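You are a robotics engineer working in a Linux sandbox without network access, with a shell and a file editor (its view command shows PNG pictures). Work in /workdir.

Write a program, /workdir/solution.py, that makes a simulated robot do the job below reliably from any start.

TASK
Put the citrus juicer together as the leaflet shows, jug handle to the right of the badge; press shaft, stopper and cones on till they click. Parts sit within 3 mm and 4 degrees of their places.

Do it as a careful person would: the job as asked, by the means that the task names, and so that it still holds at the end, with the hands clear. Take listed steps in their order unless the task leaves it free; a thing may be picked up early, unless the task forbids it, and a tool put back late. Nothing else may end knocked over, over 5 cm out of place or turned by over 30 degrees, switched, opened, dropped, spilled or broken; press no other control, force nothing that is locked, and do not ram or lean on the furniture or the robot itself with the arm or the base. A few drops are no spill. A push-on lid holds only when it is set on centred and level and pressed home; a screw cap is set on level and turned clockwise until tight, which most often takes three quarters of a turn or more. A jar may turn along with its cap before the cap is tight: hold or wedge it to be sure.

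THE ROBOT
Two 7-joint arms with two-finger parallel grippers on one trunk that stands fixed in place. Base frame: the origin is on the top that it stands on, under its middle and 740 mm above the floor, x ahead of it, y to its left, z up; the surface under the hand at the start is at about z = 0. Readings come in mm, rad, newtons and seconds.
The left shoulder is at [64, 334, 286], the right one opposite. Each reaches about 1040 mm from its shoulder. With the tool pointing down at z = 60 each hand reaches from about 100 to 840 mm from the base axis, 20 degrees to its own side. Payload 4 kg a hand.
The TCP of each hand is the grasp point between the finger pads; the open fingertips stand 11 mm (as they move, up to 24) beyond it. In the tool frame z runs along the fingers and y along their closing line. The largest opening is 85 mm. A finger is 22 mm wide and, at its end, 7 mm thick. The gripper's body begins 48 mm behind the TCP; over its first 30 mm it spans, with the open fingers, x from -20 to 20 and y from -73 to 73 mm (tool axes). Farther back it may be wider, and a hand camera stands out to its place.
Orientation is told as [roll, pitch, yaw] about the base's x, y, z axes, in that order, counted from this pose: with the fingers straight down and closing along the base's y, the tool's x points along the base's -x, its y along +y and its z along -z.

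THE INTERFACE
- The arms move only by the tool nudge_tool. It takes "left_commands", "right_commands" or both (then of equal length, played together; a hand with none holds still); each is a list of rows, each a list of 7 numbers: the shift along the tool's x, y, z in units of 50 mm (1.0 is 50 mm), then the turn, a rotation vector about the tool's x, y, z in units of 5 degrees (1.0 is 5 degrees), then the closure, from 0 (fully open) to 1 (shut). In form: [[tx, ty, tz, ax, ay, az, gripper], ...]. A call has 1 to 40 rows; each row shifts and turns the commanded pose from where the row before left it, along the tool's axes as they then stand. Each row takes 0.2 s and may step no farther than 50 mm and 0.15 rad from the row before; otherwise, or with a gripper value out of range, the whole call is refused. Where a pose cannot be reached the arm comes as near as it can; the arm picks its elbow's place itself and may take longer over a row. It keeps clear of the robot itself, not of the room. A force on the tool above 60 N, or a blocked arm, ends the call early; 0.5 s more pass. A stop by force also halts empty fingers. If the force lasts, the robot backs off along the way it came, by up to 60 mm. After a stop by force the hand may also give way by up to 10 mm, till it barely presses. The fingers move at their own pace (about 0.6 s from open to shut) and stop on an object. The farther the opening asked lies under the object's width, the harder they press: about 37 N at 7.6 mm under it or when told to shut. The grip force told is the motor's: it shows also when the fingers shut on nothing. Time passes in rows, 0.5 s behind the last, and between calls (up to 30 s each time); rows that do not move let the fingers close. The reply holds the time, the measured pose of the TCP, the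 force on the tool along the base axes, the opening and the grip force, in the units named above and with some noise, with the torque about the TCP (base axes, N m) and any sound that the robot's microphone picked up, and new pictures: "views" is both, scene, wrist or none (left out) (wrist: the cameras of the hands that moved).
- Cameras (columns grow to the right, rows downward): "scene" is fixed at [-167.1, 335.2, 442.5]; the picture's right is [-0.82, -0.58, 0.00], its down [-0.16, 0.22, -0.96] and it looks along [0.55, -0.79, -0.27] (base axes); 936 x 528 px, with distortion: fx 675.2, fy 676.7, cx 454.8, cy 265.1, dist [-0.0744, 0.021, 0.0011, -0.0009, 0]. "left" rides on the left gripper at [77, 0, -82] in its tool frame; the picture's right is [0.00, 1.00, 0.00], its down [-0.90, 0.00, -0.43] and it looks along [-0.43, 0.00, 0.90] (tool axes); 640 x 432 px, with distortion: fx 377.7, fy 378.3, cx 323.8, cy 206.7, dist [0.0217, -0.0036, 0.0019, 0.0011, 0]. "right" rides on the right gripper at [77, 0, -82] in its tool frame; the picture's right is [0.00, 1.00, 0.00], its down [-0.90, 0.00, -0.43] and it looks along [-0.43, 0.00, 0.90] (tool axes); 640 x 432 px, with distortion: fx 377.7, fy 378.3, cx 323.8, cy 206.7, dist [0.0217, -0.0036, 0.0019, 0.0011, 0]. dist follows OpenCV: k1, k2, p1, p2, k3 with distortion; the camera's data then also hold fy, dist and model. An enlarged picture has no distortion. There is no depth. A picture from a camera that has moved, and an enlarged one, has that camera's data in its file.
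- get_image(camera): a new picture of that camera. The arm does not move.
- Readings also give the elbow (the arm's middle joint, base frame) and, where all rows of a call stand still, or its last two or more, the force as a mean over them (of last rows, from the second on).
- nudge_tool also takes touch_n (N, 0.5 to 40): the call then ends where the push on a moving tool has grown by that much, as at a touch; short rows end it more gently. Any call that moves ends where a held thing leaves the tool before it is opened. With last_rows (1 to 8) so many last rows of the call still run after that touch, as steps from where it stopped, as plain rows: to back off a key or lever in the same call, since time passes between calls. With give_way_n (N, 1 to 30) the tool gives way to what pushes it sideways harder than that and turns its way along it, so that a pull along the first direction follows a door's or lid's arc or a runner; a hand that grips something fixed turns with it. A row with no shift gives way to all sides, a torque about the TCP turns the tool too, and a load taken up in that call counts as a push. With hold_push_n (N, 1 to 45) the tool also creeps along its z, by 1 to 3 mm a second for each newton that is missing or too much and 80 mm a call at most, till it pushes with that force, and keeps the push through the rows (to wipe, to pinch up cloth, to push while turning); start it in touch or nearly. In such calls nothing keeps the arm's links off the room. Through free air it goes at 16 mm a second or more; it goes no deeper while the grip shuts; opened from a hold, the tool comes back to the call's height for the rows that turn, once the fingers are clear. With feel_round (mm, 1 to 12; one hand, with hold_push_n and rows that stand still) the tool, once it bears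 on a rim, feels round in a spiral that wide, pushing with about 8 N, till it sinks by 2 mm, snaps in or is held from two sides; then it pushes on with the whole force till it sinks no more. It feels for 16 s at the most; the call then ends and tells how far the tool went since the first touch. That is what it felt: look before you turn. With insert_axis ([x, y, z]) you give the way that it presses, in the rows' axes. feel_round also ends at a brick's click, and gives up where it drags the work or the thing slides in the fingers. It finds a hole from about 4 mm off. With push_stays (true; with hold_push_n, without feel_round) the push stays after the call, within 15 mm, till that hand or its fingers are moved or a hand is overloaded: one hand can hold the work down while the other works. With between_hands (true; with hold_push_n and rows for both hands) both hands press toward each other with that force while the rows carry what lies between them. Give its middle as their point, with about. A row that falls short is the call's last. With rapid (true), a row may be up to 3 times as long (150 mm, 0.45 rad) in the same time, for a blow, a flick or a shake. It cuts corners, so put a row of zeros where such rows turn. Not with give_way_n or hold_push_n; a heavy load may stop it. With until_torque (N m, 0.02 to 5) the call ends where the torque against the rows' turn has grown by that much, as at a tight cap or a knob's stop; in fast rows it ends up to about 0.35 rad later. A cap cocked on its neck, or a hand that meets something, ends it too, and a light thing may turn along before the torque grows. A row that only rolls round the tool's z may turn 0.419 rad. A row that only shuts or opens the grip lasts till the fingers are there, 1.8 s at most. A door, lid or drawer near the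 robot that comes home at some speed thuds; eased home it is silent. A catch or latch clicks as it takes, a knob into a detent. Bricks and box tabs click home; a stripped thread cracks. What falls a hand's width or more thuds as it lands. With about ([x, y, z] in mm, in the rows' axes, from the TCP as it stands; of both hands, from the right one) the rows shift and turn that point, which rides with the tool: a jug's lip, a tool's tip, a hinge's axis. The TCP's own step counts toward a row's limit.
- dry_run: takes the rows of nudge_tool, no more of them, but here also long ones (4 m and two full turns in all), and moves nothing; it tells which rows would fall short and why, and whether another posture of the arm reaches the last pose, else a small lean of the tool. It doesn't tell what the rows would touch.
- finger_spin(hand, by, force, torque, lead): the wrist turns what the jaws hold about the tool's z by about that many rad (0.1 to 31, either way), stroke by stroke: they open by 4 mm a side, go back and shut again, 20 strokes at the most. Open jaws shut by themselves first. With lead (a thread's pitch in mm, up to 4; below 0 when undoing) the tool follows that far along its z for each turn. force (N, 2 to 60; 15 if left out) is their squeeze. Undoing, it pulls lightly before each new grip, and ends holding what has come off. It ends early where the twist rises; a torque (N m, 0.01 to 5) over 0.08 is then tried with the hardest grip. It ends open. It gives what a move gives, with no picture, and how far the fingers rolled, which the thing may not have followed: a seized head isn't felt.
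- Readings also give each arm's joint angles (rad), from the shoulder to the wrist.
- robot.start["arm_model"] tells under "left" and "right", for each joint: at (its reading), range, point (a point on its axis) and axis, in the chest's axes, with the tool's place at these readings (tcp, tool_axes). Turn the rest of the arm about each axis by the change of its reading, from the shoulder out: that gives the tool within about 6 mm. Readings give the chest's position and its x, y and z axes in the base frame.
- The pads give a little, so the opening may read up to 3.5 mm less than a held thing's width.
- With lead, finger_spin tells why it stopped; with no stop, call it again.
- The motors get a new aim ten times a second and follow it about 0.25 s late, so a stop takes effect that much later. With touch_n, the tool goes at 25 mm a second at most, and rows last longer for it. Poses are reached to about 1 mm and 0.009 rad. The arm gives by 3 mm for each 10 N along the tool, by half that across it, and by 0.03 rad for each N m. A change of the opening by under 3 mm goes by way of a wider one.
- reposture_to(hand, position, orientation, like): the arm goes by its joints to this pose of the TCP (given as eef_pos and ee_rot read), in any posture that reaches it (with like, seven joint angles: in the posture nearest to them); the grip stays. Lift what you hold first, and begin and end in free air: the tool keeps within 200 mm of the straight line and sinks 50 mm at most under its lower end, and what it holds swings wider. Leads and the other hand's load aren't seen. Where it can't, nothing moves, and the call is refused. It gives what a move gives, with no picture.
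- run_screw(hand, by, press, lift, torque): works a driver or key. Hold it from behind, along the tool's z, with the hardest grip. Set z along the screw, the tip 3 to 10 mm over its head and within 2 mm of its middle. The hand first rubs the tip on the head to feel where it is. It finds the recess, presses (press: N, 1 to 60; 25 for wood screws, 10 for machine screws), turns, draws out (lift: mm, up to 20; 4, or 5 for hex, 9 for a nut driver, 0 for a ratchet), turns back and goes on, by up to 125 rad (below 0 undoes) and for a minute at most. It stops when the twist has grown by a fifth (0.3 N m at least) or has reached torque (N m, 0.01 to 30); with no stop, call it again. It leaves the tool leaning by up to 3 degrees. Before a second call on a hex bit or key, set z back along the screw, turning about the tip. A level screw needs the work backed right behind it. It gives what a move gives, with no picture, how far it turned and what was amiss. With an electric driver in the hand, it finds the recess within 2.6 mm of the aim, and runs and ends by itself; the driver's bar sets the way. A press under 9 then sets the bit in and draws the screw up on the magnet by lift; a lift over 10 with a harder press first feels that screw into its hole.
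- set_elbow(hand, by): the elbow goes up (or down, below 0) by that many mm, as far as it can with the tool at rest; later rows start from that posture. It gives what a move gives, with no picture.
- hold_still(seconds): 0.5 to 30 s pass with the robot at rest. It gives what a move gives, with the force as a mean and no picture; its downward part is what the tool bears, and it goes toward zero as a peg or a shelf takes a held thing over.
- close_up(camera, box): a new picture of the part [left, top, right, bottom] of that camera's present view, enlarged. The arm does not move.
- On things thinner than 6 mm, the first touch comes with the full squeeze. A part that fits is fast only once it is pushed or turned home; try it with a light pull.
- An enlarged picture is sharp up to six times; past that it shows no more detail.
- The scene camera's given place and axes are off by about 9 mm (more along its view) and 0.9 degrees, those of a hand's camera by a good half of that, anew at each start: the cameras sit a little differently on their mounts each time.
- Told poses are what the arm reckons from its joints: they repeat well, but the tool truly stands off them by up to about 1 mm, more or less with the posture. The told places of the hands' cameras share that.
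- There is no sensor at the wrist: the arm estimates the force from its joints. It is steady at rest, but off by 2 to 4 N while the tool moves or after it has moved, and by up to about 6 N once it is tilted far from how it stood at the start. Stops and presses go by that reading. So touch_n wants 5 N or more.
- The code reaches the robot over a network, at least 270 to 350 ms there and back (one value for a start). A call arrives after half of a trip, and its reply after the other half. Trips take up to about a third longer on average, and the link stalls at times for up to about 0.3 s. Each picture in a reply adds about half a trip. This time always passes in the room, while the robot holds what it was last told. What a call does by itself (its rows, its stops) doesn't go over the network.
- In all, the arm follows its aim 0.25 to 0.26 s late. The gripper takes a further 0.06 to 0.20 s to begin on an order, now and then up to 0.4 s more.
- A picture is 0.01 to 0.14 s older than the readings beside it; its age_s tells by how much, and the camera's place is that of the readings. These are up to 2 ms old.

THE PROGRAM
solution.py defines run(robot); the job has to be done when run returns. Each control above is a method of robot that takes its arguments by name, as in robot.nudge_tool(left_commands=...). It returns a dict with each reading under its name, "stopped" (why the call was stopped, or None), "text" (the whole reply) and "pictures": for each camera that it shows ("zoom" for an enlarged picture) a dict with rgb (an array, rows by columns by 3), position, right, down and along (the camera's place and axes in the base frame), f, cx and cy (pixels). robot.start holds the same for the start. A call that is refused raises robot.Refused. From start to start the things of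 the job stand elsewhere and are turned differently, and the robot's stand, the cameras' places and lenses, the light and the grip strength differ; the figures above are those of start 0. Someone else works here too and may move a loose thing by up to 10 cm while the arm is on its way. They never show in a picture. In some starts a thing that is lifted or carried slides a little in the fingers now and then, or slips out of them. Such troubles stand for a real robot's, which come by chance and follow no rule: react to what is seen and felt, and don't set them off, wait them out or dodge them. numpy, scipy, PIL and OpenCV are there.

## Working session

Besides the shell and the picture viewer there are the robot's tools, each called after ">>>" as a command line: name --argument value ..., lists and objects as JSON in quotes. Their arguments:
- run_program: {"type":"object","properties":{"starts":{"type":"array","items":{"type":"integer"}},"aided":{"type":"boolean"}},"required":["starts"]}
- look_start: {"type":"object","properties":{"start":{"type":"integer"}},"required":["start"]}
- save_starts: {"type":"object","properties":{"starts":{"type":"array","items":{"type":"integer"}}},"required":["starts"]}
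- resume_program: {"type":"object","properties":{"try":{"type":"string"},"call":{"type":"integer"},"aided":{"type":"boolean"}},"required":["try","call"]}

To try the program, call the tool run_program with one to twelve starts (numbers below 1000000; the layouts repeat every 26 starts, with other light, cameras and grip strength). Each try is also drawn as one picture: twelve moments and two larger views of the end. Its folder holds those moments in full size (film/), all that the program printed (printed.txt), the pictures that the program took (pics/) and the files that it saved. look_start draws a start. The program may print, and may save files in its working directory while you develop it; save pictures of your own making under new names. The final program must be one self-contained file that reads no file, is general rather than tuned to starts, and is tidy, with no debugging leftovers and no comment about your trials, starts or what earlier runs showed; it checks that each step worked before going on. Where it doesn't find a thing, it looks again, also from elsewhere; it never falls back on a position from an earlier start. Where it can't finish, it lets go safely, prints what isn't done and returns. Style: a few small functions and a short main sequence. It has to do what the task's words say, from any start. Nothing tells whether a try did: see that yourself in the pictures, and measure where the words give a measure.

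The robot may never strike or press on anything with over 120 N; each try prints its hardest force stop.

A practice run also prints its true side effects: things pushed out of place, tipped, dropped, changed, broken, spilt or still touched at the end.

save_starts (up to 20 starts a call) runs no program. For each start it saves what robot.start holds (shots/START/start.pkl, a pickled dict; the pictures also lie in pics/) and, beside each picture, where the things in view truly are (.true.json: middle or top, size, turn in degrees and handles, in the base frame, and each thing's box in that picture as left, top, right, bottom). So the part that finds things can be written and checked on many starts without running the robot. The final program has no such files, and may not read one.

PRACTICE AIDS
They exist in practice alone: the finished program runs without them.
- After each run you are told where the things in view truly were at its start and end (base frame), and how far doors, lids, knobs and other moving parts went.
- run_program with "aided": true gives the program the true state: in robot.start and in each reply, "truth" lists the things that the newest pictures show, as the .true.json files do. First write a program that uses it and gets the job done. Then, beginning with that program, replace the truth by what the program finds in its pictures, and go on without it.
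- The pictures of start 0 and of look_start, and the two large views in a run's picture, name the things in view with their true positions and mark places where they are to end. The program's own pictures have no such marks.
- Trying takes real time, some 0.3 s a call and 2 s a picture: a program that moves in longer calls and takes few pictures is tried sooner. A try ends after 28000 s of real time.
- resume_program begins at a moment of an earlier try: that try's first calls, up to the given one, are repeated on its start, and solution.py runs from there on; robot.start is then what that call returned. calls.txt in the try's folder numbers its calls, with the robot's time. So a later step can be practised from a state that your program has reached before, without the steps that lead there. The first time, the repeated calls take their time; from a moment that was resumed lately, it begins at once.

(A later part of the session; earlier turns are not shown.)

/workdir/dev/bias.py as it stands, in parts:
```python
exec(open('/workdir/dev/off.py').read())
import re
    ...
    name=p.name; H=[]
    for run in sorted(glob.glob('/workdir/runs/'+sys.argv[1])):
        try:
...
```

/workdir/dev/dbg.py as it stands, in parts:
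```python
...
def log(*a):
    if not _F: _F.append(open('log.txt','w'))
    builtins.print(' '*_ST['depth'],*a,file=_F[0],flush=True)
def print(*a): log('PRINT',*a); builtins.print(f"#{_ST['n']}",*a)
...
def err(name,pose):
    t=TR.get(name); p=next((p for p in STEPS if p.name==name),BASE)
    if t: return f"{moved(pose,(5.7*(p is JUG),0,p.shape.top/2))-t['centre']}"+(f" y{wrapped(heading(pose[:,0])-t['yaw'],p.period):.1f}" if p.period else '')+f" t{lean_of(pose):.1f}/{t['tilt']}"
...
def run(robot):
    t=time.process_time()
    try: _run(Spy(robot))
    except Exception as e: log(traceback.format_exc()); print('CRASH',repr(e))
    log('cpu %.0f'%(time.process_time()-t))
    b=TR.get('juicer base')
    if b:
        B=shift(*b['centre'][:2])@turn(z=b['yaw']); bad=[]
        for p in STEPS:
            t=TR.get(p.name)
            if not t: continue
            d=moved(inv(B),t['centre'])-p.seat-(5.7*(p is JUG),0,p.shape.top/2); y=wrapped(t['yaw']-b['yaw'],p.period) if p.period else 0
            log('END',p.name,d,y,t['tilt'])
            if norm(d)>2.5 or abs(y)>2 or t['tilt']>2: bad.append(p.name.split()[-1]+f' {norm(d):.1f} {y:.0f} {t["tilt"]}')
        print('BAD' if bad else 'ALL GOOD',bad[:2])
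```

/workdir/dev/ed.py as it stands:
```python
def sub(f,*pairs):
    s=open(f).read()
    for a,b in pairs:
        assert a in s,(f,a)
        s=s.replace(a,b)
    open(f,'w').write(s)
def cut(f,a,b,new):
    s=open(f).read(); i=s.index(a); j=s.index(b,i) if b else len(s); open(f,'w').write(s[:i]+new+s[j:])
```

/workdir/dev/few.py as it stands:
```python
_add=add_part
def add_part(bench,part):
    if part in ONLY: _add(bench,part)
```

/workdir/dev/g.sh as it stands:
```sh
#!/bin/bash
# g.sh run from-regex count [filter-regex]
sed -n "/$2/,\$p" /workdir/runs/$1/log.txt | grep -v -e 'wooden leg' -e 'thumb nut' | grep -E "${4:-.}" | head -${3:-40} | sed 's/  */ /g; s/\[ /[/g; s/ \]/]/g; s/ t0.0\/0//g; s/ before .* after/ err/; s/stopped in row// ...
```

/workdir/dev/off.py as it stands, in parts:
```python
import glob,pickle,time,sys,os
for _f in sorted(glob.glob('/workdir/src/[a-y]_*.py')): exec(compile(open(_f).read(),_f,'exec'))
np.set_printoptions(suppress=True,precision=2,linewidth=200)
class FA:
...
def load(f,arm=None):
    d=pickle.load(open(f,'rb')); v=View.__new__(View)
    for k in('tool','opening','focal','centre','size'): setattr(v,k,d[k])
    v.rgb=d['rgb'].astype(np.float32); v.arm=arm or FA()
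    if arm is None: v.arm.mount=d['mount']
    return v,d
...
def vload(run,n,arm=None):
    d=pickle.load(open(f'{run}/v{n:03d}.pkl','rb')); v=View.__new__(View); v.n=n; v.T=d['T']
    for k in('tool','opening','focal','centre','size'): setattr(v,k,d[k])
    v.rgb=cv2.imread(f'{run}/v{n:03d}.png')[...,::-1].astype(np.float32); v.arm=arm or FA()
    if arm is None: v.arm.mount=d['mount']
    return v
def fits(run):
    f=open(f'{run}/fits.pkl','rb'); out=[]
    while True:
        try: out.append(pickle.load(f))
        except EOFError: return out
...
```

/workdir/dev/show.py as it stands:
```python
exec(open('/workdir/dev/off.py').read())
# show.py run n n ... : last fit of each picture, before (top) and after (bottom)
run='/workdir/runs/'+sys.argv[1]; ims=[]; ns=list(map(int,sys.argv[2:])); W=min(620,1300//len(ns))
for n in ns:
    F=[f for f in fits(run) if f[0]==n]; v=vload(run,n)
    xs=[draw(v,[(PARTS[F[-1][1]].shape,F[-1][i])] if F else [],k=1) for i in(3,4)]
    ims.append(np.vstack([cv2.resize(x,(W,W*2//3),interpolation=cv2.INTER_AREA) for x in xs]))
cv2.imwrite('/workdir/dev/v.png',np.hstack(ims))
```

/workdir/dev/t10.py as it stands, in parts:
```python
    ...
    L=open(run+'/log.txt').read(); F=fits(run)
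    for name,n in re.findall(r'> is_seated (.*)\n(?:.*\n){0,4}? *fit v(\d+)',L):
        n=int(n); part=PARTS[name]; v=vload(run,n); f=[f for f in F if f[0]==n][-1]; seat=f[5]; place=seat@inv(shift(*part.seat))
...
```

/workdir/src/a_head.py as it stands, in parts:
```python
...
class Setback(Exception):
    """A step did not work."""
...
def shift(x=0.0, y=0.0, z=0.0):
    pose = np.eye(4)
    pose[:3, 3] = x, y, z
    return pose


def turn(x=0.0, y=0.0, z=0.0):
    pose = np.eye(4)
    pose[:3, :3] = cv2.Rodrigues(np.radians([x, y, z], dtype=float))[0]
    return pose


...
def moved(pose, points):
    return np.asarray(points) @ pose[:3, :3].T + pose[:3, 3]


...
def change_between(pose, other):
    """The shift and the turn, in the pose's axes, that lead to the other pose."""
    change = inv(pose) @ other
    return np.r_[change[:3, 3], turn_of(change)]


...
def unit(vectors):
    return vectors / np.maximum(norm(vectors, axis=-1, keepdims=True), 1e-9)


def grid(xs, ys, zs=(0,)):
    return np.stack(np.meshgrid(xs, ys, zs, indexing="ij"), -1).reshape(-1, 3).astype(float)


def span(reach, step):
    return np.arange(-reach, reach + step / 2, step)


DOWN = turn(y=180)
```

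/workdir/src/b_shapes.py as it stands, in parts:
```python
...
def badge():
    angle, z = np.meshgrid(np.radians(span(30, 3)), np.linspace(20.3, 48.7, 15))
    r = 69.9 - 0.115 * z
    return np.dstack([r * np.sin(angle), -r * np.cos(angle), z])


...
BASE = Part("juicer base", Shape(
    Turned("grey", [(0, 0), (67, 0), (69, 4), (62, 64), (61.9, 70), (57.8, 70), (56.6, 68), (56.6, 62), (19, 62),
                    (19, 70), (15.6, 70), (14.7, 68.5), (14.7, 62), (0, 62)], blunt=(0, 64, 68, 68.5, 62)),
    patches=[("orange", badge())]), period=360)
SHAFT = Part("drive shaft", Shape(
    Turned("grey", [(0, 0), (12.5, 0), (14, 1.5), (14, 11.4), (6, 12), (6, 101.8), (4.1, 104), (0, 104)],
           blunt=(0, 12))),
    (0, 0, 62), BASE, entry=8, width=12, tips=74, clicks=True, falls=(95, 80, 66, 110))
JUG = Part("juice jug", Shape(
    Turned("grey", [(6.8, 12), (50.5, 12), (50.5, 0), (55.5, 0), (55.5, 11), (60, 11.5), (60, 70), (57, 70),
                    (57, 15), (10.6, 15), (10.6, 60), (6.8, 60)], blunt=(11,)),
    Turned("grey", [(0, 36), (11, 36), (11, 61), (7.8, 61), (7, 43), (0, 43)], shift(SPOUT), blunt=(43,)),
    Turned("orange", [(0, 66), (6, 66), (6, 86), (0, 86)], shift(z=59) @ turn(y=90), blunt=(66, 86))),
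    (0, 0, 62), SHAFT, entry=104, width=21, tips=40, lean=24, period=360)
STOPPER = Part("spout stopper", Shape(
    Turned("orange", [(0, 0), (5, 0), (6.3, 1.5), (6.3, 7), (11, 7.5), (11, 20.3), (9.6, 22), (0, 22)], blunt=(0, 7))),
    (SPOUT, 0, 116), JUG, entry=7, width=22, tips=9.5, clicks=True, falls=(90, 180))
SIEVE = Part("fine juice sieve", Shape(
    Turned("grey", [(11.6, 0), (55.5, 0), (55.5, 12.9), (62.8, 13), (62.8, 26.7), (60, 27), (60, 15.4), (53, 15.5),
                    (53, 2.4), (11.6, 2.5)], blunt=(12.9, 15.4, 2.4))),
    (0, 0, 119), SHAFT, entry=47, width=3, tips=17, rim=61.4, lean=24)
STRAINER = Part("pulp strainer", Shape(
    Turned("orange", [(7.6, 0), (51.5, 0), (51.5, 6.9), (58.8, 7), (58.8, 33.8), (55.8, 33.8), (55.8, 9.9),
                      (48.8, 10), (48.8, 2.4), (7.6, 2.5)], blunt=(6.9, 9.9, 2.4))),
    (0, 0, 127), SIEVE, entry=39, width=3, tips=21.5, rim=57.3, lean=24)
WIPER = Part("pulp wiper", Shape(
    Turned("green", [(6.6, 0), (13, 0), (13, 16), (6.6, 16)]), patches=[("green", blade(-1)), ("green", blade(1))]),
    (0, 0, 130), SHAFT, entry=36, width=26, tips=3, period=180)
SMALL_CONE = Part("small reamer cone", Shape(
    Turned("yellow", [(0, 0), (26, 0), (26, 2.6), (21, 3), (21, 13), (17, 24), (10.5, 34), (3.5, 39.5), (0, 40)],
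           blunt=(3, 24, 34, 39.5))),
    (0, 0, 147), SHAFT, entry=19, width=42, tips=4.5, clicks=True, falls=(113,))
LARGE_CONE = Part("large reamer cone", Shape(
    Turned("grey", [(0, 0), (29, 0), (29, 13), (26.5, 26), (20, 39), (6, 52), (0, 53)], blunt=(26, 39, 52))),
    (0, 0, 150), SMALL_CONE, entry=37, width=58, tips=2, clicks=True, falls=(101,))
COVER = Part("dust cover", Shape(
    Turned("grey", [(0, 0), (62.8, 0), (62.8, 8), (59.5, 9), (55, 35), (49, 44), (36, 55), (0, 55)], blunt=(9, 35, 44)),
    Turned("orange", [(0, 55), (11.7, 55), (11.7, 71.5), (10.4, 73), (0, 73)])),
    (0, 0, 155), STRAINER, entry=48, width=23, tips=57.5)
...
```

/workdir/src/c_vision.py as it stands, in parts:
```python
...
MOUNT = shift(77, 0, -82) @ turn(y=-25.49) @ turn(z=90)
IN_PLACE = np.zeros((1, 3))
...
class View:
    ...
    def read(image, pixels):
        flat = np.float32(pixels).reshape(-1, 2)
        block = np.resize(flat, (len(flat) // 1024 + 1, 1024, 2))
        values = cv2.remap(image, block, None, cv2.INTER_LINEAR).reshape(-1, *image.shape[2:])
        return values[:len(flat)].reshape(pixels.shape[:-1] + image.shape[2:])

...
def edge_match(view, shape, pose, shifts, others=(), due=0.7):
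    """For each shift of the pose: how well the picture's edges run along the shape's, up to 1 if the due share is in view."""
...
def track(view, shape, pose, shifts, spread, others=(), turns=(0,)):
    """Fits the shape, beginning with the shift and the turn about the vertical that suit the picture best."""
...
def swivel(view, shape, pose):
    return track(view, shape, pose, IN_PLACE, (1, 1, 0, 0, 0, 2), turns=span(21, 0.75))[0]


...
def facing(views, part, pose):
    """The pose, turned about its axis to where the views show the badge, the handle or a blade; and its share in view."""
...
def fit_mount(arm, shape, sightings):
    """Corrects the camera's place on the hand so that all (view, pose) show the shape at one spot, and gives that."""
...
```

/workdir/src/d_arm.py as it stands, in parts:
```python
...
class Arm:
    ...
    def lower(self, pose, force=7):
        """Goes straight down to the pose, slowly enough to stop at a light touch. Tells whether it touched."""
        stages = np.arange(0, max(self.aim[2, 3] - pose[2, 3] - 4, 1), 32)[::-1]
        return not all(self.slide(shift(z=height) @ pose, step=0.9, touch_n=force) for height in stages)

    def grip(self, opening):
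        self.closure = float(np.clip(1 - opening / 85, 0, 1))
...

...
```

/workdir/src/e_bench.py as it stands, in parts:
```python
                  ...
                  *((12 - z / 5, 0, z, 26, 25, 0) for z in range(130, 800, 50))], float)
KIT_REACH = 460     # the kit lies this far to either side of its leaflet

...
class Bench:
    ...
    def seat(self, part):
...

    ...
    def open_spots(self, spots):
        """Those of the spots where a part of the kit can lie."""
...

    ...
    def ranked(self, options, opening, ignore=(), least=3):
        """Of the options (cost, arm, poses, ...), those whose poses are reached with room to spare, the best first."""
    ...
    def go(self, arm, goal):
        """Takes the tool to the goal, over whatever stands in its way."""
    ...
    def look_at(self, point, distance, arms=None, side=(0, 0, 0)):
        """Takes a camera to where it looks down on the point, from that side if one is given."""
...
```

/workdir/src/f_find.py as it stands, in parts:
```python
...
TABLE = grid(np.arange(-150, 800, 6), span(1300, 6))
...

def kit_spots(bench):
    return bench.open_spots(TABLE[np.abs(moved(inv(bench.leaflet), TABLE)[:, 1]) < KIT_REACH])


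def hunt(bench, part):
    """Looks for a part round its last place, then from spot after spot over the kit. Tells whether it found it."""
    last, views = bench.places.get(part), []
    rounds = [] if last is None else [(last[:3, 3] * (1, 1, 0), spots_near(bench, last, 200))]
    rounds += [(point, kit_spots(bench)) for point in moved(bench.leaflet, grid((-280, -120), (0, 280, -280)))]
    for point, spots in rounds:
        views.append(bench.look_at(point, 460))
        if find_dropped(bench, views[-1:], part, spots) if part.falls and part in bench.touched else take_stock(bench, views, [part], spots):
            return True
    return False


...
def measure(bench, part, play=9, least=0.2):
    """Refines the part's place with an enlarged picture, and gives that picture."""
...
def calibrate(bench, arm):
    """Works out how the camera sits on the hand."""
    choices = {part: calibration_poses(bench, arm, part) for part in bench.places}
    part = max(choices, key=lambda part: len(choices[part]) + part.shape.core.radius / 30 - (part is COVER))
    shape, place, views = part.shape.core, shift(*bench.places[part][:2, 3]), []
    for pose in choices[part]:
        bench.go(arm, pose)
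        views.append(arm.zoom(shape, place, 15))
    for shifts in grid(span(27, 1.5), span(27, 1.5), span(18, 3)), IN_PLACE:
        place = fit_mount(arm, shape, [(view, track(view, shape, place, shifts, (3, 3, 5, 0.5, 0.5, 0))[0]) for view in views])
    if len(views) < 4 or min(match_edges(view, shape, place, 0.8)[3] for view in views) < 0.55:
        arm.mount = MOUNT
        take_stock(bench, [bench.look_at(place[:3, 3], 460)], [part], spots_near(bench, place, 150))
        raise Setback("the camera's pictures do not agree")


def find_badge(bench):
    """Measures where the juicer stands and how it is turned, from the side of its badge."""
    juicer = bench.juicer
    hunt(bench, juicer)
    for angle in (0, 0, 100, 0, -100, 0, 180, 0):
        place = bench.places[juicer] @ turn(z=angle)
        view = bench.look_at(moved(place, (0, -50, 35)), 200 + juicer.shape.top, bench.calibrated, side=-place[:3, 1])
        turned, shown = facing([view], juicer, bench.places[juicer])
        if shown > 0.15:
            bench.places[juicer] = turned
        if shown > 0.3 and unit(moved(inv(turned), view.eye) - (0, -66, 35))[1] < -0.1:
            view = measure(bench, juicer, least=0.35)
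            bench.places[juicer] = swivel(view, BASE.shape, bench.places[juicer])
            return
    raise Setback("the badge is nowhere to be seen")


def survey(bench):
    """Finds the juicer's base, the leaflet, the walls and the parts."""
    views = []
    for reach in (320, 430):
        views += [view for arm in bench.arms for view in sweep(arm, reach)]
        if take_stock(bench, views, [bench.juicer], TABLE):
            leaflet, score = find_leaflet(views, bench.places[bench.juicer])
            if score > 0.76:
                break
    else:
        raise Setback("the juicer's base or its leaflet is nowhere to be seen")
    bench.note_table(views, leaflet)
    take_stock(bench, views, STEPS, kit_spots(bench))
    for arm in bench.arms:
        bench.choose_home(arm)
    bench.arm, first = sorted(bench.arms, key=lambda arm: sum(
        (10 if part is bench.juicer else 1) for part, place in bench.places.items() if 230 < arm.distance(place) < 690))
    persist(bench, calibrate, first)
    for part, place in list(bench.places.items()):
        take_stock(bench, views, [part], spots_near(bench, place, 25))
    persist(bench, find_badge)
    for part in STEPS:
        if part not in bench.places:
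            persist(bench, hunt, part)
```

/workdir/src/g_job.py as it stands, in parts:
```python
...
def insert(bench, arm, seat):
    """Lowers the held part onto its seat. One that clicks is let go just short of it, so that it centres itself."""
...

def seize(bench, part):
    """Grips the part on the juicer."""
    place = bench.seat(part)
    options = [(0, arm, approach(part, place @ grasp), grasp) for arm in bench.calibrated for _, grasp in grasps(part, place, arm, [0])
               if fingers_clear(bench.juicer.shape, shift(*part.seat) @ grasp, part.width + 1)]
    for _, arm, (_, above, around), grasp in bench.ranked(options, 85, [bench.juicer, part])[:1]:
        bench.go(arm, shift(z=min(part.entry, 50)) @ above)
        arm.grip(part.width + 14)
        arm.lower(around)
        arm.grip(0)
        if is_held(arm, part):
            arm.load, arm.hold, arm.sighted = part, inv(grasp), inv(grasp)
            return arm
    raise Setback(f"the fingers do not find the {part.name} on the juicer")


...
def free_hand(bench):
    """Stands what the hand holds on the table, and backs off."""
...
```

```bash
cd /workdir && W=170 dev/g.sh 050_start35 'fingers do not find' 40 'take_stock|fit|facing|PRINT|#19[0-9]|> ' | sed -n '1,34p' | grep -v "cone None"; python dev/show.py 050_start35 198 211 2>&1 | tail -2
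```

```text
 PRINT Setback: the fingers do not find the large reamer cone on the juicer
 > free_hand
 #191 t383 nud r [280.3, -187.4, 171.5] [0.1 0.2 53.] F [-0.2, 0.3, -1.1] w 53.2 0.0 
 #192 t384 nud r [279.7, -187.5, 211.4] [0. 0. 53.] F [0.5, -0.3, -1.5] w 53.2 0.1 
 #193 t386 nud r [279.8, -187.4, 211.2] [0. 0. 53.] F [0.3, 0.1, -1.4] w 85.2 0.0 
 > find_badge
 > hunt juicer base
 #194 t389 rep r [261.0, -250.8, 354.8] [0.1 0. 72.8] F [0.0, 1.2, -1.3] w 85.2 0.0 
 facing -46.5 0.54 T ([279.0, -189.0, 35.0], -46.0, 0, [0.0, 70.0]) (0.2s)
 take_stock v195 True base [3. 2. 0.] y-0.5 [(0.75, 0, 282, -187), (0.14, 0, 153, -122), (0.11, 0, 408, -271), (0.11, 0, 231, 5)] (0.5s)
 #196 t397 rep r [172.8, -424.5, 225.7] [0.3 -39.9 70.2] F [-0.2, -0.9, -0.6] w 85.2 0.1 
 facing -44.4 0.71 T ([279.0, -189.0, 35.0], -46.0, 0, [0.0, 70.0]) (0.3s)
 fit v198 juicer base [282.1 -192.8 0.] d [-0.5 0.8 0.] [0. 0. 0.] agr 0.67 err [3.1 -3.8 0.] y1.6 (0.1s)
 fit v198 juicer base [282. -192.8 0.] d [-0.1 -0.1 0.] [0. 0. -0.2] agr 0.71 err [3. -3.8 0.] y-0.9 (0.1s)
 > add_part large reamer cone
 > is_seated large reamer cone
 #199 t405 rep r [287.7, -206.7, 310.1] [-0.2 -0.1 -68.] F [-0.1, 1.0, -0.8] w 85.2 0.0 
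 fit v201 large reamer cone [282.1 -193.6 149.8] d [0.7 -0.5 -0.2] [0. -0.2 0.] agr 0.29 err [-298. 284.4 148.8] t0.2/0 (0.1s)
 > hunt large reamer cone
 take_stock v209 True cone [-2.5 3. -1.] [(0.9, 0, 577, -475), (0.41, 0, -79, 180), (0.28, 0, -124, -38), (0.19, 0, 429, -241)] (0.2s)
 > sight_seat large reamer cone right
 fit v211 juicer base [279.2 -187.4 0.] d [0. 0.2 0.] [0. 0. -0.] agr 0.78 err [0.2 1.6 0.] y-0.9 (0.1s)
 PRINT Setback: the juicer base is not where it was
 > free_hand
 > find_badge
 > hunt juicer base
 facing -48.4 0.00 T ([279.0, -189.0, 35.0], -46.0, 0, [0.0, 70.0]) (0.2s)
 take_stock v216 True base [-1.5 0.5 0.] y-0.9 [(0.74, 0, 277, -188), (0.18, 0, 153, -85), (0.11, 0, 300, -139), (0.1, 0, 310, -367)] (0.5s)
 facing -40.1 0.70 T ([279.0, -189.0, 35.0], -46.0, 0, [0.0, 70.0]) (0.2s)
 fit v219 juicer base [282. -193. 0.] d [-0.4 0.5 0.] [0. 0. 0.] agr 0.65 err [3. -4. 0.] y5.9 (0.1s)
 fit v219 juicer base [281.9 -193.1 0.] d [-0.1 -0.1 0.] [0. 0. -0.9] agr 0.71 err [2.9 -4.1 0.] y-0.9 (0.1s)
 > add_part large reamer cone
```

```bash
cd /workdir && for r in 050_start37 050_start26; do W=150 dev/g.sh $r 'offset dir' 16 'heard|TOUCH|> (release|press |is_seated)|fit.*large' ; done; python - <<'E'
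import sys; sys.path.insert(0,'/workdir/dev')
from ed import *
S='/workdir/src/'; G=S+'g_job.py'; F=S+'f_find.py'
cut(F,"def find_badge","def survey",'''def find_badge(bench):
    """Measures how the juicer is turned, from the side of its badge, and where it stands."""
    juicer, corners = bench.juicer, badge()[0, [0, -1]]
    hunt(bench, juicer)
    for look, angle in enumerate((0, 0, 0, 100, 0, -100, 0, 180, 0)):
        place = bench.places[juicer] @ turn(z=angle)
        view = bench.look_at(moved(place, (0, -50, 35)), 200 + juicer.shape.top, bench.calibrated, side=-place[:3, 1])
        turned, shown = facing([view], juicer, bench.places[juicer])
        squareness = (unit(moved(inv(turned), view.eye) - corners) * unit(corners * (1, 1, 0.4))).sum(1)
        if shown > 0.15:
            bench.places[juicer] = turned
        if shown > 0.3 and squareness.mean() > 0.2 or look > 1 and shown > 0.15 and squareness.max() > 0.3 - 0.03 * look:
            view = measure(bench, juicer, play=13)
            bench.places[juicer] = swivel(view, BASE.shape, bench.places[juicer])
            bench.look_at(moved(turned, (0, 0, juicer.shape.top)), 200, bench.calibrated)
            return measure(bench, juicer)
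    raise Setback("the badge is nowhere to be seen")


''')
cut(F,"def kit_spots","def hunt",'''def kit_spots(bench, reach=KIT_REACH):
    leftward = moved(inv(bench.leaflet), TABLE)[:, 1]
    return bench.open_spots(TABLE[(leftward > bench.right) & (leftward < reach)])


''')
sub(F,("(point, kit_spots(bench)) for point in moved(bench.leaflet, grid((-280, -120), (0, 280, -280)))]\n",
       "(point, kit_spots(bench)) for point in moved(bench.leaflet, grid((-280, -120), (0, 280, -280)))]\n    rounds += [(moved(bench.leaflet, (-200, KIT_REACH, 0)), kit_spots(bench, KIT_REACH + 110))]\n"))
sub(S+'e_bench.py',("# the kit lies this far to either side of its leaflet","# the kit lies up to this far to the left of its leaflet"))
sub(G,('''        else:
            seize(bench, part)
            free_hand(bench)
''','''        elif part in bench.places and norm((bench.places[part] - bench.seat(part))[:2, 3]) < 15:
            seize(bench, part)
            free_hand(bench)
        else:
            raise Setback(f"the {part.name} is nowhere to be seen")
'''),
("        arm.lower(around)\n        arm.grip(0)\n","        arm.lower(around)\n        arm.grip(part.width - 7)\n        if arm.opening > part.width - 5:\n            arm.grip(0)\n"))
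E
grep -h "fit_mount" runs/04[78]_*/log.txt runs/050_start35/log.txt | awk 'NR%2==0' | sed 's/  */ /g; s/fit_mount//' | cut -c1-130 | tail -28
```

```text
 fit v154 large reamer cone [308.4 -165.7 205.8] d [-0.2 0. 0.8] [-1.6 0.7 -0.] agr 0.43 err [0.6 0. 0.8] t1.6/0 (0.0s)
 fit v159 large reamer cone [308.8 -165.3 162.3] d [-0.1 -0.1 0.5] [-1.5 0.3 0.] agr 0.47 err [-0.2 0.3 -0.8] t1.4/0 (0.0s)
 > release right
 > is_seated large reamer cone
 fit v165 large reamer cone [309.4 -163.9 152.6] d [0.3 0.1 2.6] [0.3 -0. -0.] agr 0.62 err [0.3 0.1 0.6] t0.3/0 (0.1s)
 > press large reamer cone
 #180 t340 nud r [309.0, -164.2, 226.8] [0.1 -0.2 -43.7] F [0.1, 0.3, 1.4] w 0.0 16.7 ['heard: snap']
 fit v161 large reamer cone [315.1 -661.5 205.] d [-0.6 0.4 1.1] [0.3 0.9 0.] agr 0.39 err [0.5 -0.6 -0.] t0.9/0 (0.0s)
 fit v166 large reamer cone [315.7 -661.6 162.7] d [-0.5 0.4 1.] [0.6 0.5 0.] agr 0.43 err [1. 0.2 -0.3] t0.8/0 (0.0s)
 > release right
 > is_seated large reamer cone
 fit v172 large reamer cone [315.2 -659.9 152.7] d [-0.3 0.3 2.7] [0.4 -0.1 -0.] agr 0.72 err [-0. 0.1 0.7] t0.5/0 (0.1s)
 > press large reamer cone
 #190 t376 nud r [315.1, -660.1, 229.0] [0. 0. -14.4] F [0.1, -1.2, -0.9] w 0.0 32.7 ['heard: snap']
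  right juicer base 7 views sup [0.82, 0.9, 0.87, 0.92, 0.81, 0.85, 0.8] [ 3.5 3.9 -0.2] [-0.54, 0.59, 0.19] (0.1s)
  right juicer base 7 views sup [0.93, 0.92, 0.9, 0.95, 0.91, 0.88, 0.91] [-0.1 -2.3 -7.1] [0.07, 0.03, 0.55] (0.2s)
  left juicer base 7 views sup [0.84, 0.89, 0.86, 0.98, 0.93, 0.87, 0.94] [ 2.5 -2.5 -1.6] [-0.3, 0.22, -0.22] (0.1s)
  right juicer base 7 views sup [0.95, 0.97, 0.96, 0.97, 0.94, 0.94, 0.93] [-2.8 1.6 -6.3] [-0.27, -0.01, 0.12] (0.3s)
  left juicer base 7 views sup [0.88, 0.92, 0.95, 0.97, 0.8, 0.88, 0.84] [ 1.5 -0.7 -7.2] [-0.25, 0.16, -0.09] (0.2s)
  right juicer base 7 views sup [0.95, 0.93, 0.93, 0.97, 0.95, 0.94, 0.91] [-0.3 3.2 6.6] [0.12, 0.43, -0.48] (0.4s)
  right juicer base 7 views sup [0.17, 0.19, 0.24, 0.21, 0.4, 0.32, 0.22] [30.4 -4.6 20.5] [-0.5, -1.21, 2.25] (0.2s)
  right juicer base 7 views sup [0.92, 0.95, 0.91, 0.96, 0.88, 0.86, 0.91] [ -4.4 -0.8 -10.4] [0.44, -0.77, 0.31] (0.1s)
  right juicer base 7 views sup [0.93, 0.97, 0.99, 0.98, 0.91, 0.94, 0.95] [0.6 0.1 1.6] [-0.11, -0.38, -0.15] (0.2s)
  right juicer base 7 views sup [0.88, 0.93, 0.94, 0.95, 0.92, 0.85, 0.94] [-1.4 4.3 -3.5] [-0.22, 0.49, 0.37] (0.1s)
  left juicer base 7 views sup [0.84, 0.85, 0.9, 0.94, 0.95, 0.89, 0.92] [-0.6 -4.4 15. ] [0.23, -0.12, -0.07] (0.2s)
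  right juicer base 7 views sup [0.91, 0.92, 0.92, 0.96, 0.9, 0.93, 0.89] [-0.8 4.7 -1.9] [-0.22, -0.73, -0.32] (0.4s)
  right juicer base 7 views sup [0.83, 0.93, 0.79, 0.95, 0.89, 0.9, 0.84] [-1.3 -4. 2.2] [0.25, -0.26, 0.16] (0.2s)
  left juicer base 7 views sup [0.36, 0.27, 0.36, 0.36, 0.36, 0.36, 0.3] [-6.8 2.9 13.4] [0.47, 1.27, 0.54] (0.2s)
  left juicer base 7 views sup [0.93, 0.89, 0.91, 0.91, 0.91, 0.86, 0.9] [ 0.5 0.8 -5.3] [0.19, 0.05, -0.43] (0.2s)
  right juicer base 7 views sup [0.94, 0.95, 0.92, 0.99, 0.95, 0.93, 0.92] [4. 3. 6.7] [0.36, 0.48, 0.13] (0.4s)
  right juicer base 7 views sup [0.96, 0.95, 0.9, 0.98, 0.93, 0.93, 0.94] [ 5. -1. -2.7] [0.26, 0.01, -0.3] (0.2s)
  right juicer base 7 views sup [0.9, 0.96, 0.91, 0.97, 0.94, 0.94, 0.9] [ 3.6 1.6 -0.9] [-0.1, 0.24, -0.09] (0.2s)
  right juicer base 7 views sup [0.94, 0.97, 0.9, 0.96, 0.88, 0.85, 0.85] [ 2.2 1.4 -2.6] [-0.28, -0.23, 0.43] (0.2s)
  left juicer base 7 views sup [0.92, 0.96, 0.98, 0.98, 0.96, 0.95, 0.91] [0.2 2.1 6.5] [0.37, -0.04, -0.57] (0.3s)
  right juicer base 7 views sup [0.94, 0.92, 0.96, 0.98, 0.95, 0.92, 0.93] [-1.4 -3.9 8.5] [-0.04, 0.3, 0.16] (0.2s)
  right juicer base 7 views sup [0.82, 0.99, 0.87, 0.91, 0.84, 0.88, 0.79] [-0. -1.4 -0.9] [-0.36, 0.06, 0.21] (0.2s)
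  left juicer base 7 views sup [0.96, 0.95, 0.94, 0.99, 0.94, 0.94, 0.9] [ 4.2 -1.5 -7.9] [-0.21, 0.47, -0.07] (0.2s)
  left juicer base 7 views sup [0.83, 0.95, 0.89, 0.97, 0.76, 0.89, 0.82] [-0.1 -2.2 -0.2] [-0.13, 0.49, 0.19] (0.2s)
  right juicer base 7 views sup [0.85, 0.9, 0.88, 0.9, 0.92, 0.9, 0.89] [-1.3 2.7 7.1] [-0.47, 0.16, 0.19] (0.4s)
  right juicer base 7 views sup [0.84, 0.9, 0.91, 0.88, 0.87, 0.87, 0.84] [ 0.3 0.3 -0. ] [0.65, -0.15, 1.1] (0.2s)
```

```bash
cd /workdir && cat > /tmp/t3.py <<'E'
exec(open('/workdir/dev/off.py').read())
import re
for run in sys.argv[1:]:
    run='/workdir/runs/'+run; L=open(run+'/log.txt').read(); seg=L[L.index('> calibrate'):L.index('fit_mount')]
    a=FA(); V=[vload(run,int(n),a) for n in re.findall(r'fit v(\d+)',seg)]; F=fits(run); place=shift(*F[0][3][:2,3]); shape=BASE.shape.core
    for shifts in grid(span(27, 1.5), span(27, 1.5), span(18, 3)), IN_PLACE, IN_PLACE, IN_PLACE:
        S=[(v, track(v, shape, place, shifts, (3, 3, 5, 0.5, 0.5, 0))[0]) for v in V]
        print([ (p-place)[:3,3].round(1).tolist() for _,p in S])
        place = fit_mount(a, shape, S); print(place[:2,3],V[0].T['juicer base']['centre'],change_between(MOUNT,a.mount),[round(float(edge_match(v,shape,place,IN_PLACE)[0]),2) for v in V])
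E
python /tmp/t3.py 050_start35; grep -E "fit v" runs/050_start35/log.txt | sed -n '17,34p' | sed -E 's/  */ /g; s/\[ /[/g; s/ d \[.*agr/ agr/; s/t0.0\/0//g; s/before.*after//' | cut -c1-100
```

```text
[[0.1, -0.1, 1.3], [-1.8, 2.6, 2.8], [-1.6, -0.9, 1.2], [-4.9, -0.3, 1.2], [-1.1, -3.0, 1.4], [0.4, -2.7, 1.0], [0.7, -1.7, 1.5]]
[ 279.91 -188.22] [279.0, -189.0, 35.0] [ 0.36  0.33  0.06  0.66 -0.15  1.08] [0.81, 0.91, 0.87, 0.76, 0.85, 0.88, 0.82]
[[0.1, -0.7, 0.3], [0.1, -0.4, 1.4], [0.5, -0.0, 0.5], [-1.4, 0.6, 1.4], [0.4, 0.5, 0.5], [-0.2, 0.2, 1.0], [-0.5, -0.2, 0.7]]
[ 279.91 -188.23] [279.0, -189.0, 35.0] [ 0.35  0.34  0.04  0.66 -0.15  1.09] [0.81, 0.91, 0.87, 0.76, 0.85, 0.88, 0.82]
[[0.1, -0.7, 0.4], [0.1, -0.5, 1.3], [0.5, -0.0, 0.5], [-1.4, 0.5, 1.4], [0.4, 0.5, 0.6], [-0.2, 0.3, 1.1], [-0.6, -0.2, 0.7]]
[ 279.92 -188.22] [279.0, -189.0, 35.0] [ 0.34  0.34  0.03  0.66 -0.14  1.09] [0.81, 0.91, 0.87, 0.76, 0.85, 0.88, 0.82]
[[0.1, -0.8, 0.4], [0.1, -0.4, 1.3], [0.5, -0.0, 0.6], [-1.5, 0.5, 1.5], [0.4, 0.5, 0.6], [-0.2, 0.3, 1.0], [-0.6, -0.2, 0.7]]
[ 279.91 -188.22] [279.0, -189.0, 35.0] [ 0.34  0.33  0.05  0.66 -0.14  1.09] [0.81, 0.91, 0.87, 0.76, 0.85, 0.88, 0.82]
 fit v58 juicer base [279.5 -188.1 0. ] agr 0.79  [0.5 0.9 0. ] y-1.1  (0.1s)
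 fit v59 juicer base [279.6 -187.8 0. ] agr 0.76  [0.6 1.2 0. ] y-1.1  (0.1s)
 fit v63 drive shaft [227.3 224.8 0. ] agr 0.85  [0.3 1.8 0. ]  (0.0s)
 fit v66 drive shaft [227.9 223.5 0. ] agr 0.83  [0.9 0.5 0. ]  (0.0s)
 fit v69 drive shaft [228. 223.9 0. ] agr 0.76  [0. 0.9 0. ]  (0.0s)
 fit v69 drive shaft [227.8 223.7 -1.1] agr 0.82  [-0.3 1.3 -1.1] t0.7/0 (0.0s)
 fit v74 drive shaft [279.6 -188.2 87. ] agr 0.72  [0.9 1.5 0. ] t0.8/0 (0.0s)
 fit v75 juicer base [279.7 -188.2 0. ] agr 0.77  [0.7 0.8 0. ] y-1.1  (0.1s)
 fit v79 drive shaft [279.5 -188.3 63.6] agr 0.79  [0.7 1.1 -0.4] t0.5/0 (0.0s)
 fit v85 drive shaft [279.2 -188.3 62.6] agr 0.83  [0.4 1.5 -0.4] t0.8/0 (0.1s)
 fit v88 juicer base [279.6 -188.1 0. ] agr 0.78  [0.6 0.9 0. ] y-1.1  (0.1s)
 fit v111 juicer base [279.8 -188.4 0. ] agr 0.76  [0.8 0.6 0. ] y-1.1  (0.1s)
 fit v112 drive shaft [280.3 -187.8 62. ] agr 0.75  [1.3 1.2 0. ]  (0.1s)
 fit v116 small reamer cone [97.3 174.1 0. ] agr 0.83  [-0.7 1.1 -0.2]  (0.0s)
 fit v119 small reamer cone [97.6 173.5 0. ] agr 0.82  [-0.4 0.5 -0.2]  (0.0s)
 fit v122 small reamer cone [98.1 173.1 0. ] agr 0.80  [0.1 0.1 -0.2]  (0.0s)
 fit v122 small reamer cone [98. 173.5 -0.7] agr 0.82  [-0. 0.5 -0.9] t0.2/0 (0.0s)
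 fit v127 small reamer cone [281. -187.3 183. ] agr 0.73  [0.6 0.7 -0.3] t1.2/0 (0.0s)
```

```bash
cd /workdir && sed -i 's/SMALL_CONE, entry=37, width=58/SMALL_CONE, entry=37, short=12, width=58/' src/b_shapes.py && cat > dev/drop.py <<'E'
_ins=insert
def insert(bench,arm,seat):
    part=arm.load
    if DROPS.get(part,0)>0:
        DROPS[part]-=1; rng=np.random.default_rng()
        for k in range(200):
            p=arm.aim.copy(); p[:2,3]+=rng.uniform(0.1,0.7)*(seat[:2,3]-p[:2,3])+rng.normal(0,15,2); p[2,3]+=rng.uniform(10,50+k)
            p=shift(*p[:3,3])@turn(z=rng.uniform(0,360))@DOWN@turn(y=rng.choice([-1,1])*rng.uniform(*TILT[part]))
            if bench.ranked([(0,arm,[p])],part.width+12,[part],least=10): break
        bench.go(arm,p); arm.grip(part.width+12); arm.grip(0)
        raise Setback('let go on purpose')
    _ins(bench,arm,seat)
TILT={SHAFT:(10,30),STOPPER:(30,70),SMALL_CONE:(60,80),LARGE_CONE:(60,80),WIPER:(20,50),COVER:(10,30),JUG:(5,20),SIEVE:(10,30),STRAINER:(10,30)}
_hunt=hunt
def hunt(bench,part):
    r=_hunt(bench,part)
    if part in bench.touched: print('hunt',part.name,r,err(part.name,bench.places[part]))
    return r
E
(cat dev/dbg.py dev/drop.py dev/few.py; echo "ONLY=(SHAFT,JUG,STOPPER,SMALL_CONE,LARGE_CONE); DROPS={SHAFT:1,STOPPER:1,SMALL_CONE:1,LARGE_CONE:1}") > /tmp/x.py; sed -i "s/            if not t: continue/            if not t or p not in globals().get('ONLY',STEPS): continue/" dev/dbg.py /tmp/x.py; dev/mk.sh /tmp/x.py
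```

```text
(no output)
```

>>> run_program --starts '[28,6,9]' --aided true

```text
start 28: the program ran to its end; ended at 760 s after 329 calls; force stops 0; side effects: cj bung is still touched; picture: runs/051_start28/film.png
truly, at the start (base frame, mm): juicer base middle [214.0, -204.0, 35.0], turned -50.0 degrees; juice jug middle [325.0, -415.0, 35.0], turned 178.0 degrees; fine juice sieve middle [131.0, -60.0, 14.0], turned -45.0 degrees; pulp strainer middle [204.0, 211.0, 17.0], turned -142.0 degrees; pulp wiper middle [372.0, -70.0, 8.0], turned 25.0 degrees; dust cover middle [492.0, -241.0, 37.0], turned 72.0 degrees; drive shaft middle [331.0, -161.0, 52.0], turned -154.0 degrees; spout stopper middle [513.0, -389.0, 11.0], turned 175.0 degrees; small reamer cone middle [120.0, 89.0, 20.0], turned -135.0 degrees; large reamer cone middle [633.0, -334.0, 27.0], turned -46.0 degrees; juicer leaflet middle [487.0, 49.0, 133.0], turned -45.0 degrees
truly, at the end (base frame, mm): juicer base middle [214.0, -204.0, 35.0], turned -50.0 degrees; juice jug middle [217.0, -208.0, 97.0], turned -50.0 degrees; fine juice sieve middle [131.0, -60.0, 14.0], turned -45.0 degrees; pulp strainer middle [204.0, 211.0, 17.0], turned -142.0 degrees; pulp wiper middle [372.0, -70.0, 8.0], turned 25.0 degrees; dust cover middle [492.0, -241.0, 37.0], turned 72.0 degrees; drive shaft middle [214.0, -204.0, 114.0], turned 148.0 degrees; spout stopper middle [424.0, -285.0, 163.0], turned -71.0 degrees; small reamer cone middle [120.0, 89.0, 20.0], turned -135.0 degrees; large reamer cone middle [633.0, -334.0, 27.0], turned -46.0 degrees; juicer leaflet middle [487.0, 49.0, 133.0], turned -45.0 degrees
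#66 Setback: let go on purpose
#89 hunt drive shaft True [-1.   0.   0.4] t93.1/95
#97 SLIDE drive shaft [-0.5  0.5  0.3] 95 0
#100 SLIDE drive shaft [-0.5 -0.7  0.2] 98 0
#109 hunt drive shaft True [-0.3  0.3  0.4] t97.8/95
#117 SLIDE drive shaft [-1.2  1.2 -0.3] 95 0
#122 SLIDE drive shaft [-0.1  1.4 -0.7] 3 0
#132 hunt drive shaft True [0.7 0.4 0. ] t0.0/0
#202 Setback: the juice jug is not where it was
#215 hunt juice jug True [-0.7 -0.6 -0. ] y-3.5 t0.0/0
#237 ['heard: pop'] juice jug
#289 Setback: let go on purpose
#310 hunt spout stopper True [-0.7 -0.2 -0. ] t90.0/90
#319 SLIDE spout stopper [ 0.3 -0.5 -0.2] 90 0
#322 Setback: it found no way there; nothing moved
#324 Setback: it found no way there; nothing moved
#326 Setback: it found no way there; nothing moved
#327 Setback: it found no way there; nothing moved
#328 Setback: it found no way there; nothing moved
#328 Giving up: too many setbacks. Not done: spout stopper, fine juice sieve, pulp strainer, pulp wiper, small reamer cone, large reamer cone, dust cover
#329 The hand could not be taken clear: it found no way there; nothing moved
#329 BAD ['stopper 296.4 0 90', 'cone 340.9 0 0']

start 6: the program ran to its end; ended at 512 s after 192 calls; force stops 0; side effects: cj shaft is still touched; picture: runs/051_start6/film.png
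truly, at the start (base frame, mm): juicer base middle [316.0, -367.0, 35.0], turned -87.0 degrees; juice jug middle [262.0, -554.0, 35.0], turned 12.0 degrees; fine juice sieve middle [181.0, -137.0, 14.0], turned 94.0 degrees; pulp strainer middle [397.0, -146.0, 17.0], turned -53.0 degrees; pulp wiper middle [448.0, -371.0, 8.0], turned -103.0 degrees; dust cover middle [452.0, -570.0, 37.0], turned -83.0 degrees; drive shaft middle [436.0, -456.0, 52.0], turned -78.0 degrees; spout stopper middle [525.0, -740.0, 11.0], turned 143.0 degrees; small reamer cone middle [313.0, 6.0, 20.0], turned 170.0 degrees; juicer leaflet middle [634.0, -356.0, 133.0], turned -89.0 degrees; spindle holder middle [325.0, 135.0, 15.0], turned -90.0 degrees
truly, at the end (base frame, mm): juicer base middle [316.0, -367.0, 35.0], turned -87.0 degrees; juice jug middle [262.0, -554.0, 35.0], turned 12.0 degrees; fine juice sieve middle [181.0, -137.0, 14.0], turned 94.0 degrees; pulp strainer middle [397.0, -146.0, 17.0], turned -53.0 degrees; pulp wiper middle [448.0, -371.0, 8.0], turned -103.0 degrees; dust cover middle [452.0, -570.0, 37.0], turned -83.0 degrees; drive shaft middle [394.0, -685.0, 49.0], turned 68.0 degrees; spout stopper middle [525.0, -740.0, 11.0], turned 143.0 degrees; small reamer cone middle [313.0, 6.0, 20.0], turned 170.0 degrees; large reamer cone middle [232.0, -754.0, 27.0], turned -55.0 degrees; juicer leaflet middle [634.0, -356.0, 133.0], turned -89.0 degrees
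#58 Setback: let go on purpose
#77 hunt drive shaft True [-0.   0.4  0.4] t97.1/95
#85 SLIDE drive shaft [ 0.8 -1.7  0.3] 95 0
#88 SLIDE drive shaft [ 0.8 -1.3  0.2] 92 0
#97 hunt drive shaft True [ 0.4 -0.2  0.4] t94.7/95
#105 SLIDE drive shaft [-1.6 -0.1 -0. ] 95 0
#109 Setback: it found no way there; nothing moved
#112 SLIDE drive shaft [-1.   0.4  0.1] 96 0
#129 hunt drive shaft True [0.6 0.1 0.4] t93.1/95
#137 SLIDE drive shaft [-1.1  0.4 -0.1] 95 0
#139 Setback: stopped (right hand): the held thing left the tool; the commanded pose is now the measured one
#158 hunt drive shaft True [ 0.8 -0.3  0.4] t94.2/95
#166 SLIDE drive shaft [-1.2  0.1 -0. ] 95 0
#169 SLIDE drive shaft [-1.7  0.4 -0. ] 96 0
#178 hunt drive shaft True [ 0.2 -0.   0.4] t94.3/95
#187 SLIDE drive shaft [-1.1  0.6 -0.6] 95 0
#189 Setback: it found no way there; nothing moved
#190 Setback: it found no way there; nothing moved
#191 Setback: it found no way there; nothing moved
#191 Giving up: too many setbacks. Not done: drive shaft, juice jug, spout stopper, fine juice sieve, pulp strainer, pulp wiper, small reamer cone, large reamer cone, dust cover
#192 The hand could not be taken clear: it found no way there; nothing moved
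#192 BAD ['shaft 333.6 0 95', 'jug 199.2 99 0']

start 9: the program ran to its end; ended at 842 s after 414 calls; force stops 0; side effects: none; picture: runs/051_start9/film.png
truly, at the start (base frame, mm): juicer base middle [279.0, -189.0, 35.0], turned -46.0 degrees; juice jug middle [317.0, -447.0, 35.0], turned -126.0 degrees; fine juice sieve middle [126.0, -92.0, 14.0], turned -71.0 degrees; pulp strainer middle [214.0, 60.0, 17.0], turned -37.0 degrees; pulp wiper middle [342.0, -40.0, 8.0], turned 70.0 degrees; dust cover middle [463.0, -251.0, 37.0], turned -63.0 degrees; drive shaft middle [227.0, 223.0, 52.0], turned 140.0 degrees; spout stopper middle [424.0, -89.0, 11.0], turned -130.0 degrees; small reamer cone middle [98.0, 173.0, 20.0], turned 0.0 degrees; large reamer cone middle [580.0, -478.0, 27.0], turned -30.0 degrees; juicer leaflet middle [452.0, 85.0, 133.0], turned -45.0 degrees
truly, at the end (base frame, mm): juicer base middle [279.0, -189.0, 35.0], turned -46.0 degrees; juice jug middle [283.0, -194.0, 97.0], turned -47.0 degrees; fine juice sieve middle [126.0, -92.0, 14.0], turned -71.0 degrees; pulp strainer middle [214.0, 60.0, 17.0], turned -37.0 degrees; pulp wiper middle [342.0, -40.0, 8.0], turned 70.0 degrees; dust cover middle [463.0, -251.0, 37.0], turned -63.0 degrees; drive shaft middle [279.0, -189.0, 114.0], turned 137.0 degrees; spout stopper middle [226.0, -134.0, 127.0], turned -161.0 degrees; small reamer cone middle [279.0, -189.0, 167.0], turned -38.0 degrees; large reamer cone middle [279.0, -189.0, 177.0], turned -9.0 degrees; juicer leaflet middle [452.0, 85.0, 133.0], turned -45.0 degrees
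#62 Setback: let go on purpose
#81 hunt drive shaft True [-0.6 -0.3  0. ] t0.0/0
#174 Setback: it found no way there; nothing moved
#193 hunt spout stopper True [ 0.4 -0.6  0. ] t0.0/0
#260 Setback: it found no way there; nothing moved
#284 hunt small reamer cone True [ 0.   0.4 -0.2] t0.0/0
#349 Setback: it found no way there; nothing moved
#368 hunt large reamer cone True [ 0.6 -0.4 -1. ] t0.0/0
#414 ALL GOOD []
```

```bash
cd /workdir && W=175 dev/g.sh 051_start6 '#79 ' 60 '#(8[0-9]|10[4-9]|11[01]) |plan|REFUSED' | head -24; W=175 dev/g.sh 051_start28 '#311 ' 8 '#3(18|2[01]) |plan|REFUSED' | head -5; python - <<'E'
import pickle
st=pickle.load(open('/workdir/shots/6/start.pkl','rb'))
print([j['range'] for j in st['arm_model']['right']['joints']] if 'joints' in st['arm_model']['right'] else st['arm_model']['right'].keys())
E
```

```text
 #318 t749 nud l [412.1, -289.1, 27.9] [0.2 -29.9 18.5] F [-0.1, 0.4, 1.7] w 21.6 26.3 
 #320 t752 nud l [411.5, -288.6, 68.0] [0.1 -29.8 18.6] F [-2.1, 0.0, -2.4] w 21.6 26.4 
 #321 t753 rep l [411.6, -288.7, 89.3] [0.2 -29.9 18.5] F [0.0, 0.6, -1.4] w 21.6 26.6 
 REFUSED reposture_to it found no way there; nothing moved
 REFUSED reposture_to it found no way there; nothing moved
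dict_keys(['at', 'range', 'point', 'axis', 'slides', 'tcp', 'tool_axes'])
```

```bash
cd /workdir && W=175 dev/g.sh 051_start6 'PRINT hunt' 600 '#(8[0-9]|10[4-9]|11[01]|18[6-9]) |plan|REFUSED' | head -26; python - <<'E'
import pickle,numpy as np
st=pickle.load(open('/workdir/shots/6/start.pkl','rb'))
print(np.round(st['arm_model']['right']['range'],2).tolist())
E
```

```text
 plan right tilt 90 r 376 stopover [364.7 -527.3] (0.2s)
 #80 t205 nud r [479.9, -449.3, 188.7] [0.1 -7.1 -179.2] F [1.2, 0.2, -0.1] w 24.0 0.0 
 #81 t210 nud r [465.7, -450.0, 74.5] [0.1 -7.2 -179.2] F [3.5, -0.4, 0.7] w 24.0 0.1 {'touch_n': 10} 
 #83 t215 nud r [459.7, -449.9, 29.1] [0.2 -6.6 -179.2] F [1.7, 0.0, 0.0] w 24.0 0.1 {'touch_n': 8} 
 #84 t217 nud r [459.5, -450.1, 30.5] [0.2 -6.5 -179.2] F [1.9, -0.2, 0.3] w 11.5 36.9 
 #86 t220 nud r [459.4, -450.0, 70.0] [0.1 -6.5 -179.2] F [3.2, -0.3, 0.0] w 11.5 36.9 
 #87 t225 rep r [359.9, -484.4, 55.0] [-0.3 -3.8 -88.6] F [0.4, 0.8, -0.8] w 11.5 36.9 
 #89 t233 nud r [359.4, -484.4, 31.7] [-0.2 -4.2 -88.6] F [-0.4, 0.6, 1.3] w 11.5 36.8 {'touch_n': 7} [' 31 : TOUCH']
 plan right tilt 78 r 358 stopover [390. -518.5] (0.3s)
 #104 t285 nud r [358.8, -482.5, 29.2] [0.1 15.3 90.6] F [0.1, 1.0, 2.0] w 12.0 36.4 
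 #106 t288 nud r [358.1, -482.1, 69.6] [0.1 15.2 90.6] F [2.1, 0.7, 1.0] w 12.0 36.7 
 #107 t290 rep r [358.6, -482.6, 150.4] [0.1 15.3 90.8] F [1.4, 0.4, -0.5] w 12.0 36.6 
 #108 t293 rep r [363.1, -480.2, 150.2] [-0.1 16.4 123.9] F [1.6, -0.2, 0.1] w 12.0 36.6 
 REFUSED reposture_to it found no way there; nothing moved
 #110 t298 rep r [367.3, -659.7, 119.5] [-0.1 16.4 133.1] F [0.4, 1.3, 0.0] w 12.0 36.8 
 #111 t300 rep r [367.5, -659.6, 54.3] [-0.1 16.4 133.1] F [0.8, 0.6, 0.6] w 12.0 36.4 
 plan right tilt 66 r 496 stopover [364.2 -655.6] (0.3s)
 plan right tilt 72 r 491 stopover [444.3 -699.9] (0.2s)
 plan right tilt 48 r 533 stopover [455.3 -713.9] (0.3s)
 #186 t505 nud r [394.3, -684.9, 26.6] [-0.4 46.6 162.5] F [0.0, 0.8, 1.1] w 11.5 36.8 
 #188 t507 nud r [394.4, -685.0, 66.0] [-0.4 46.6 162.5] F [0.4, 1.2, -0.6] w 11.5 36.7 
 REFUSED reposture_to it found no way there; nothing moved
 REFUSED reposture_to it found no way there; nothing moved
 REFUSED reposture_to it found no way there; nothing moved
 REFUSED reposture_to it found no way there; nothing moved
[[-3.05, 3.05], [-2.2, 2.2], [-3.05, 3.05], [0.03, 2.53], [-3.05, 3.05], [-2.04, 2.04], [-3.05, 3.05]]
```

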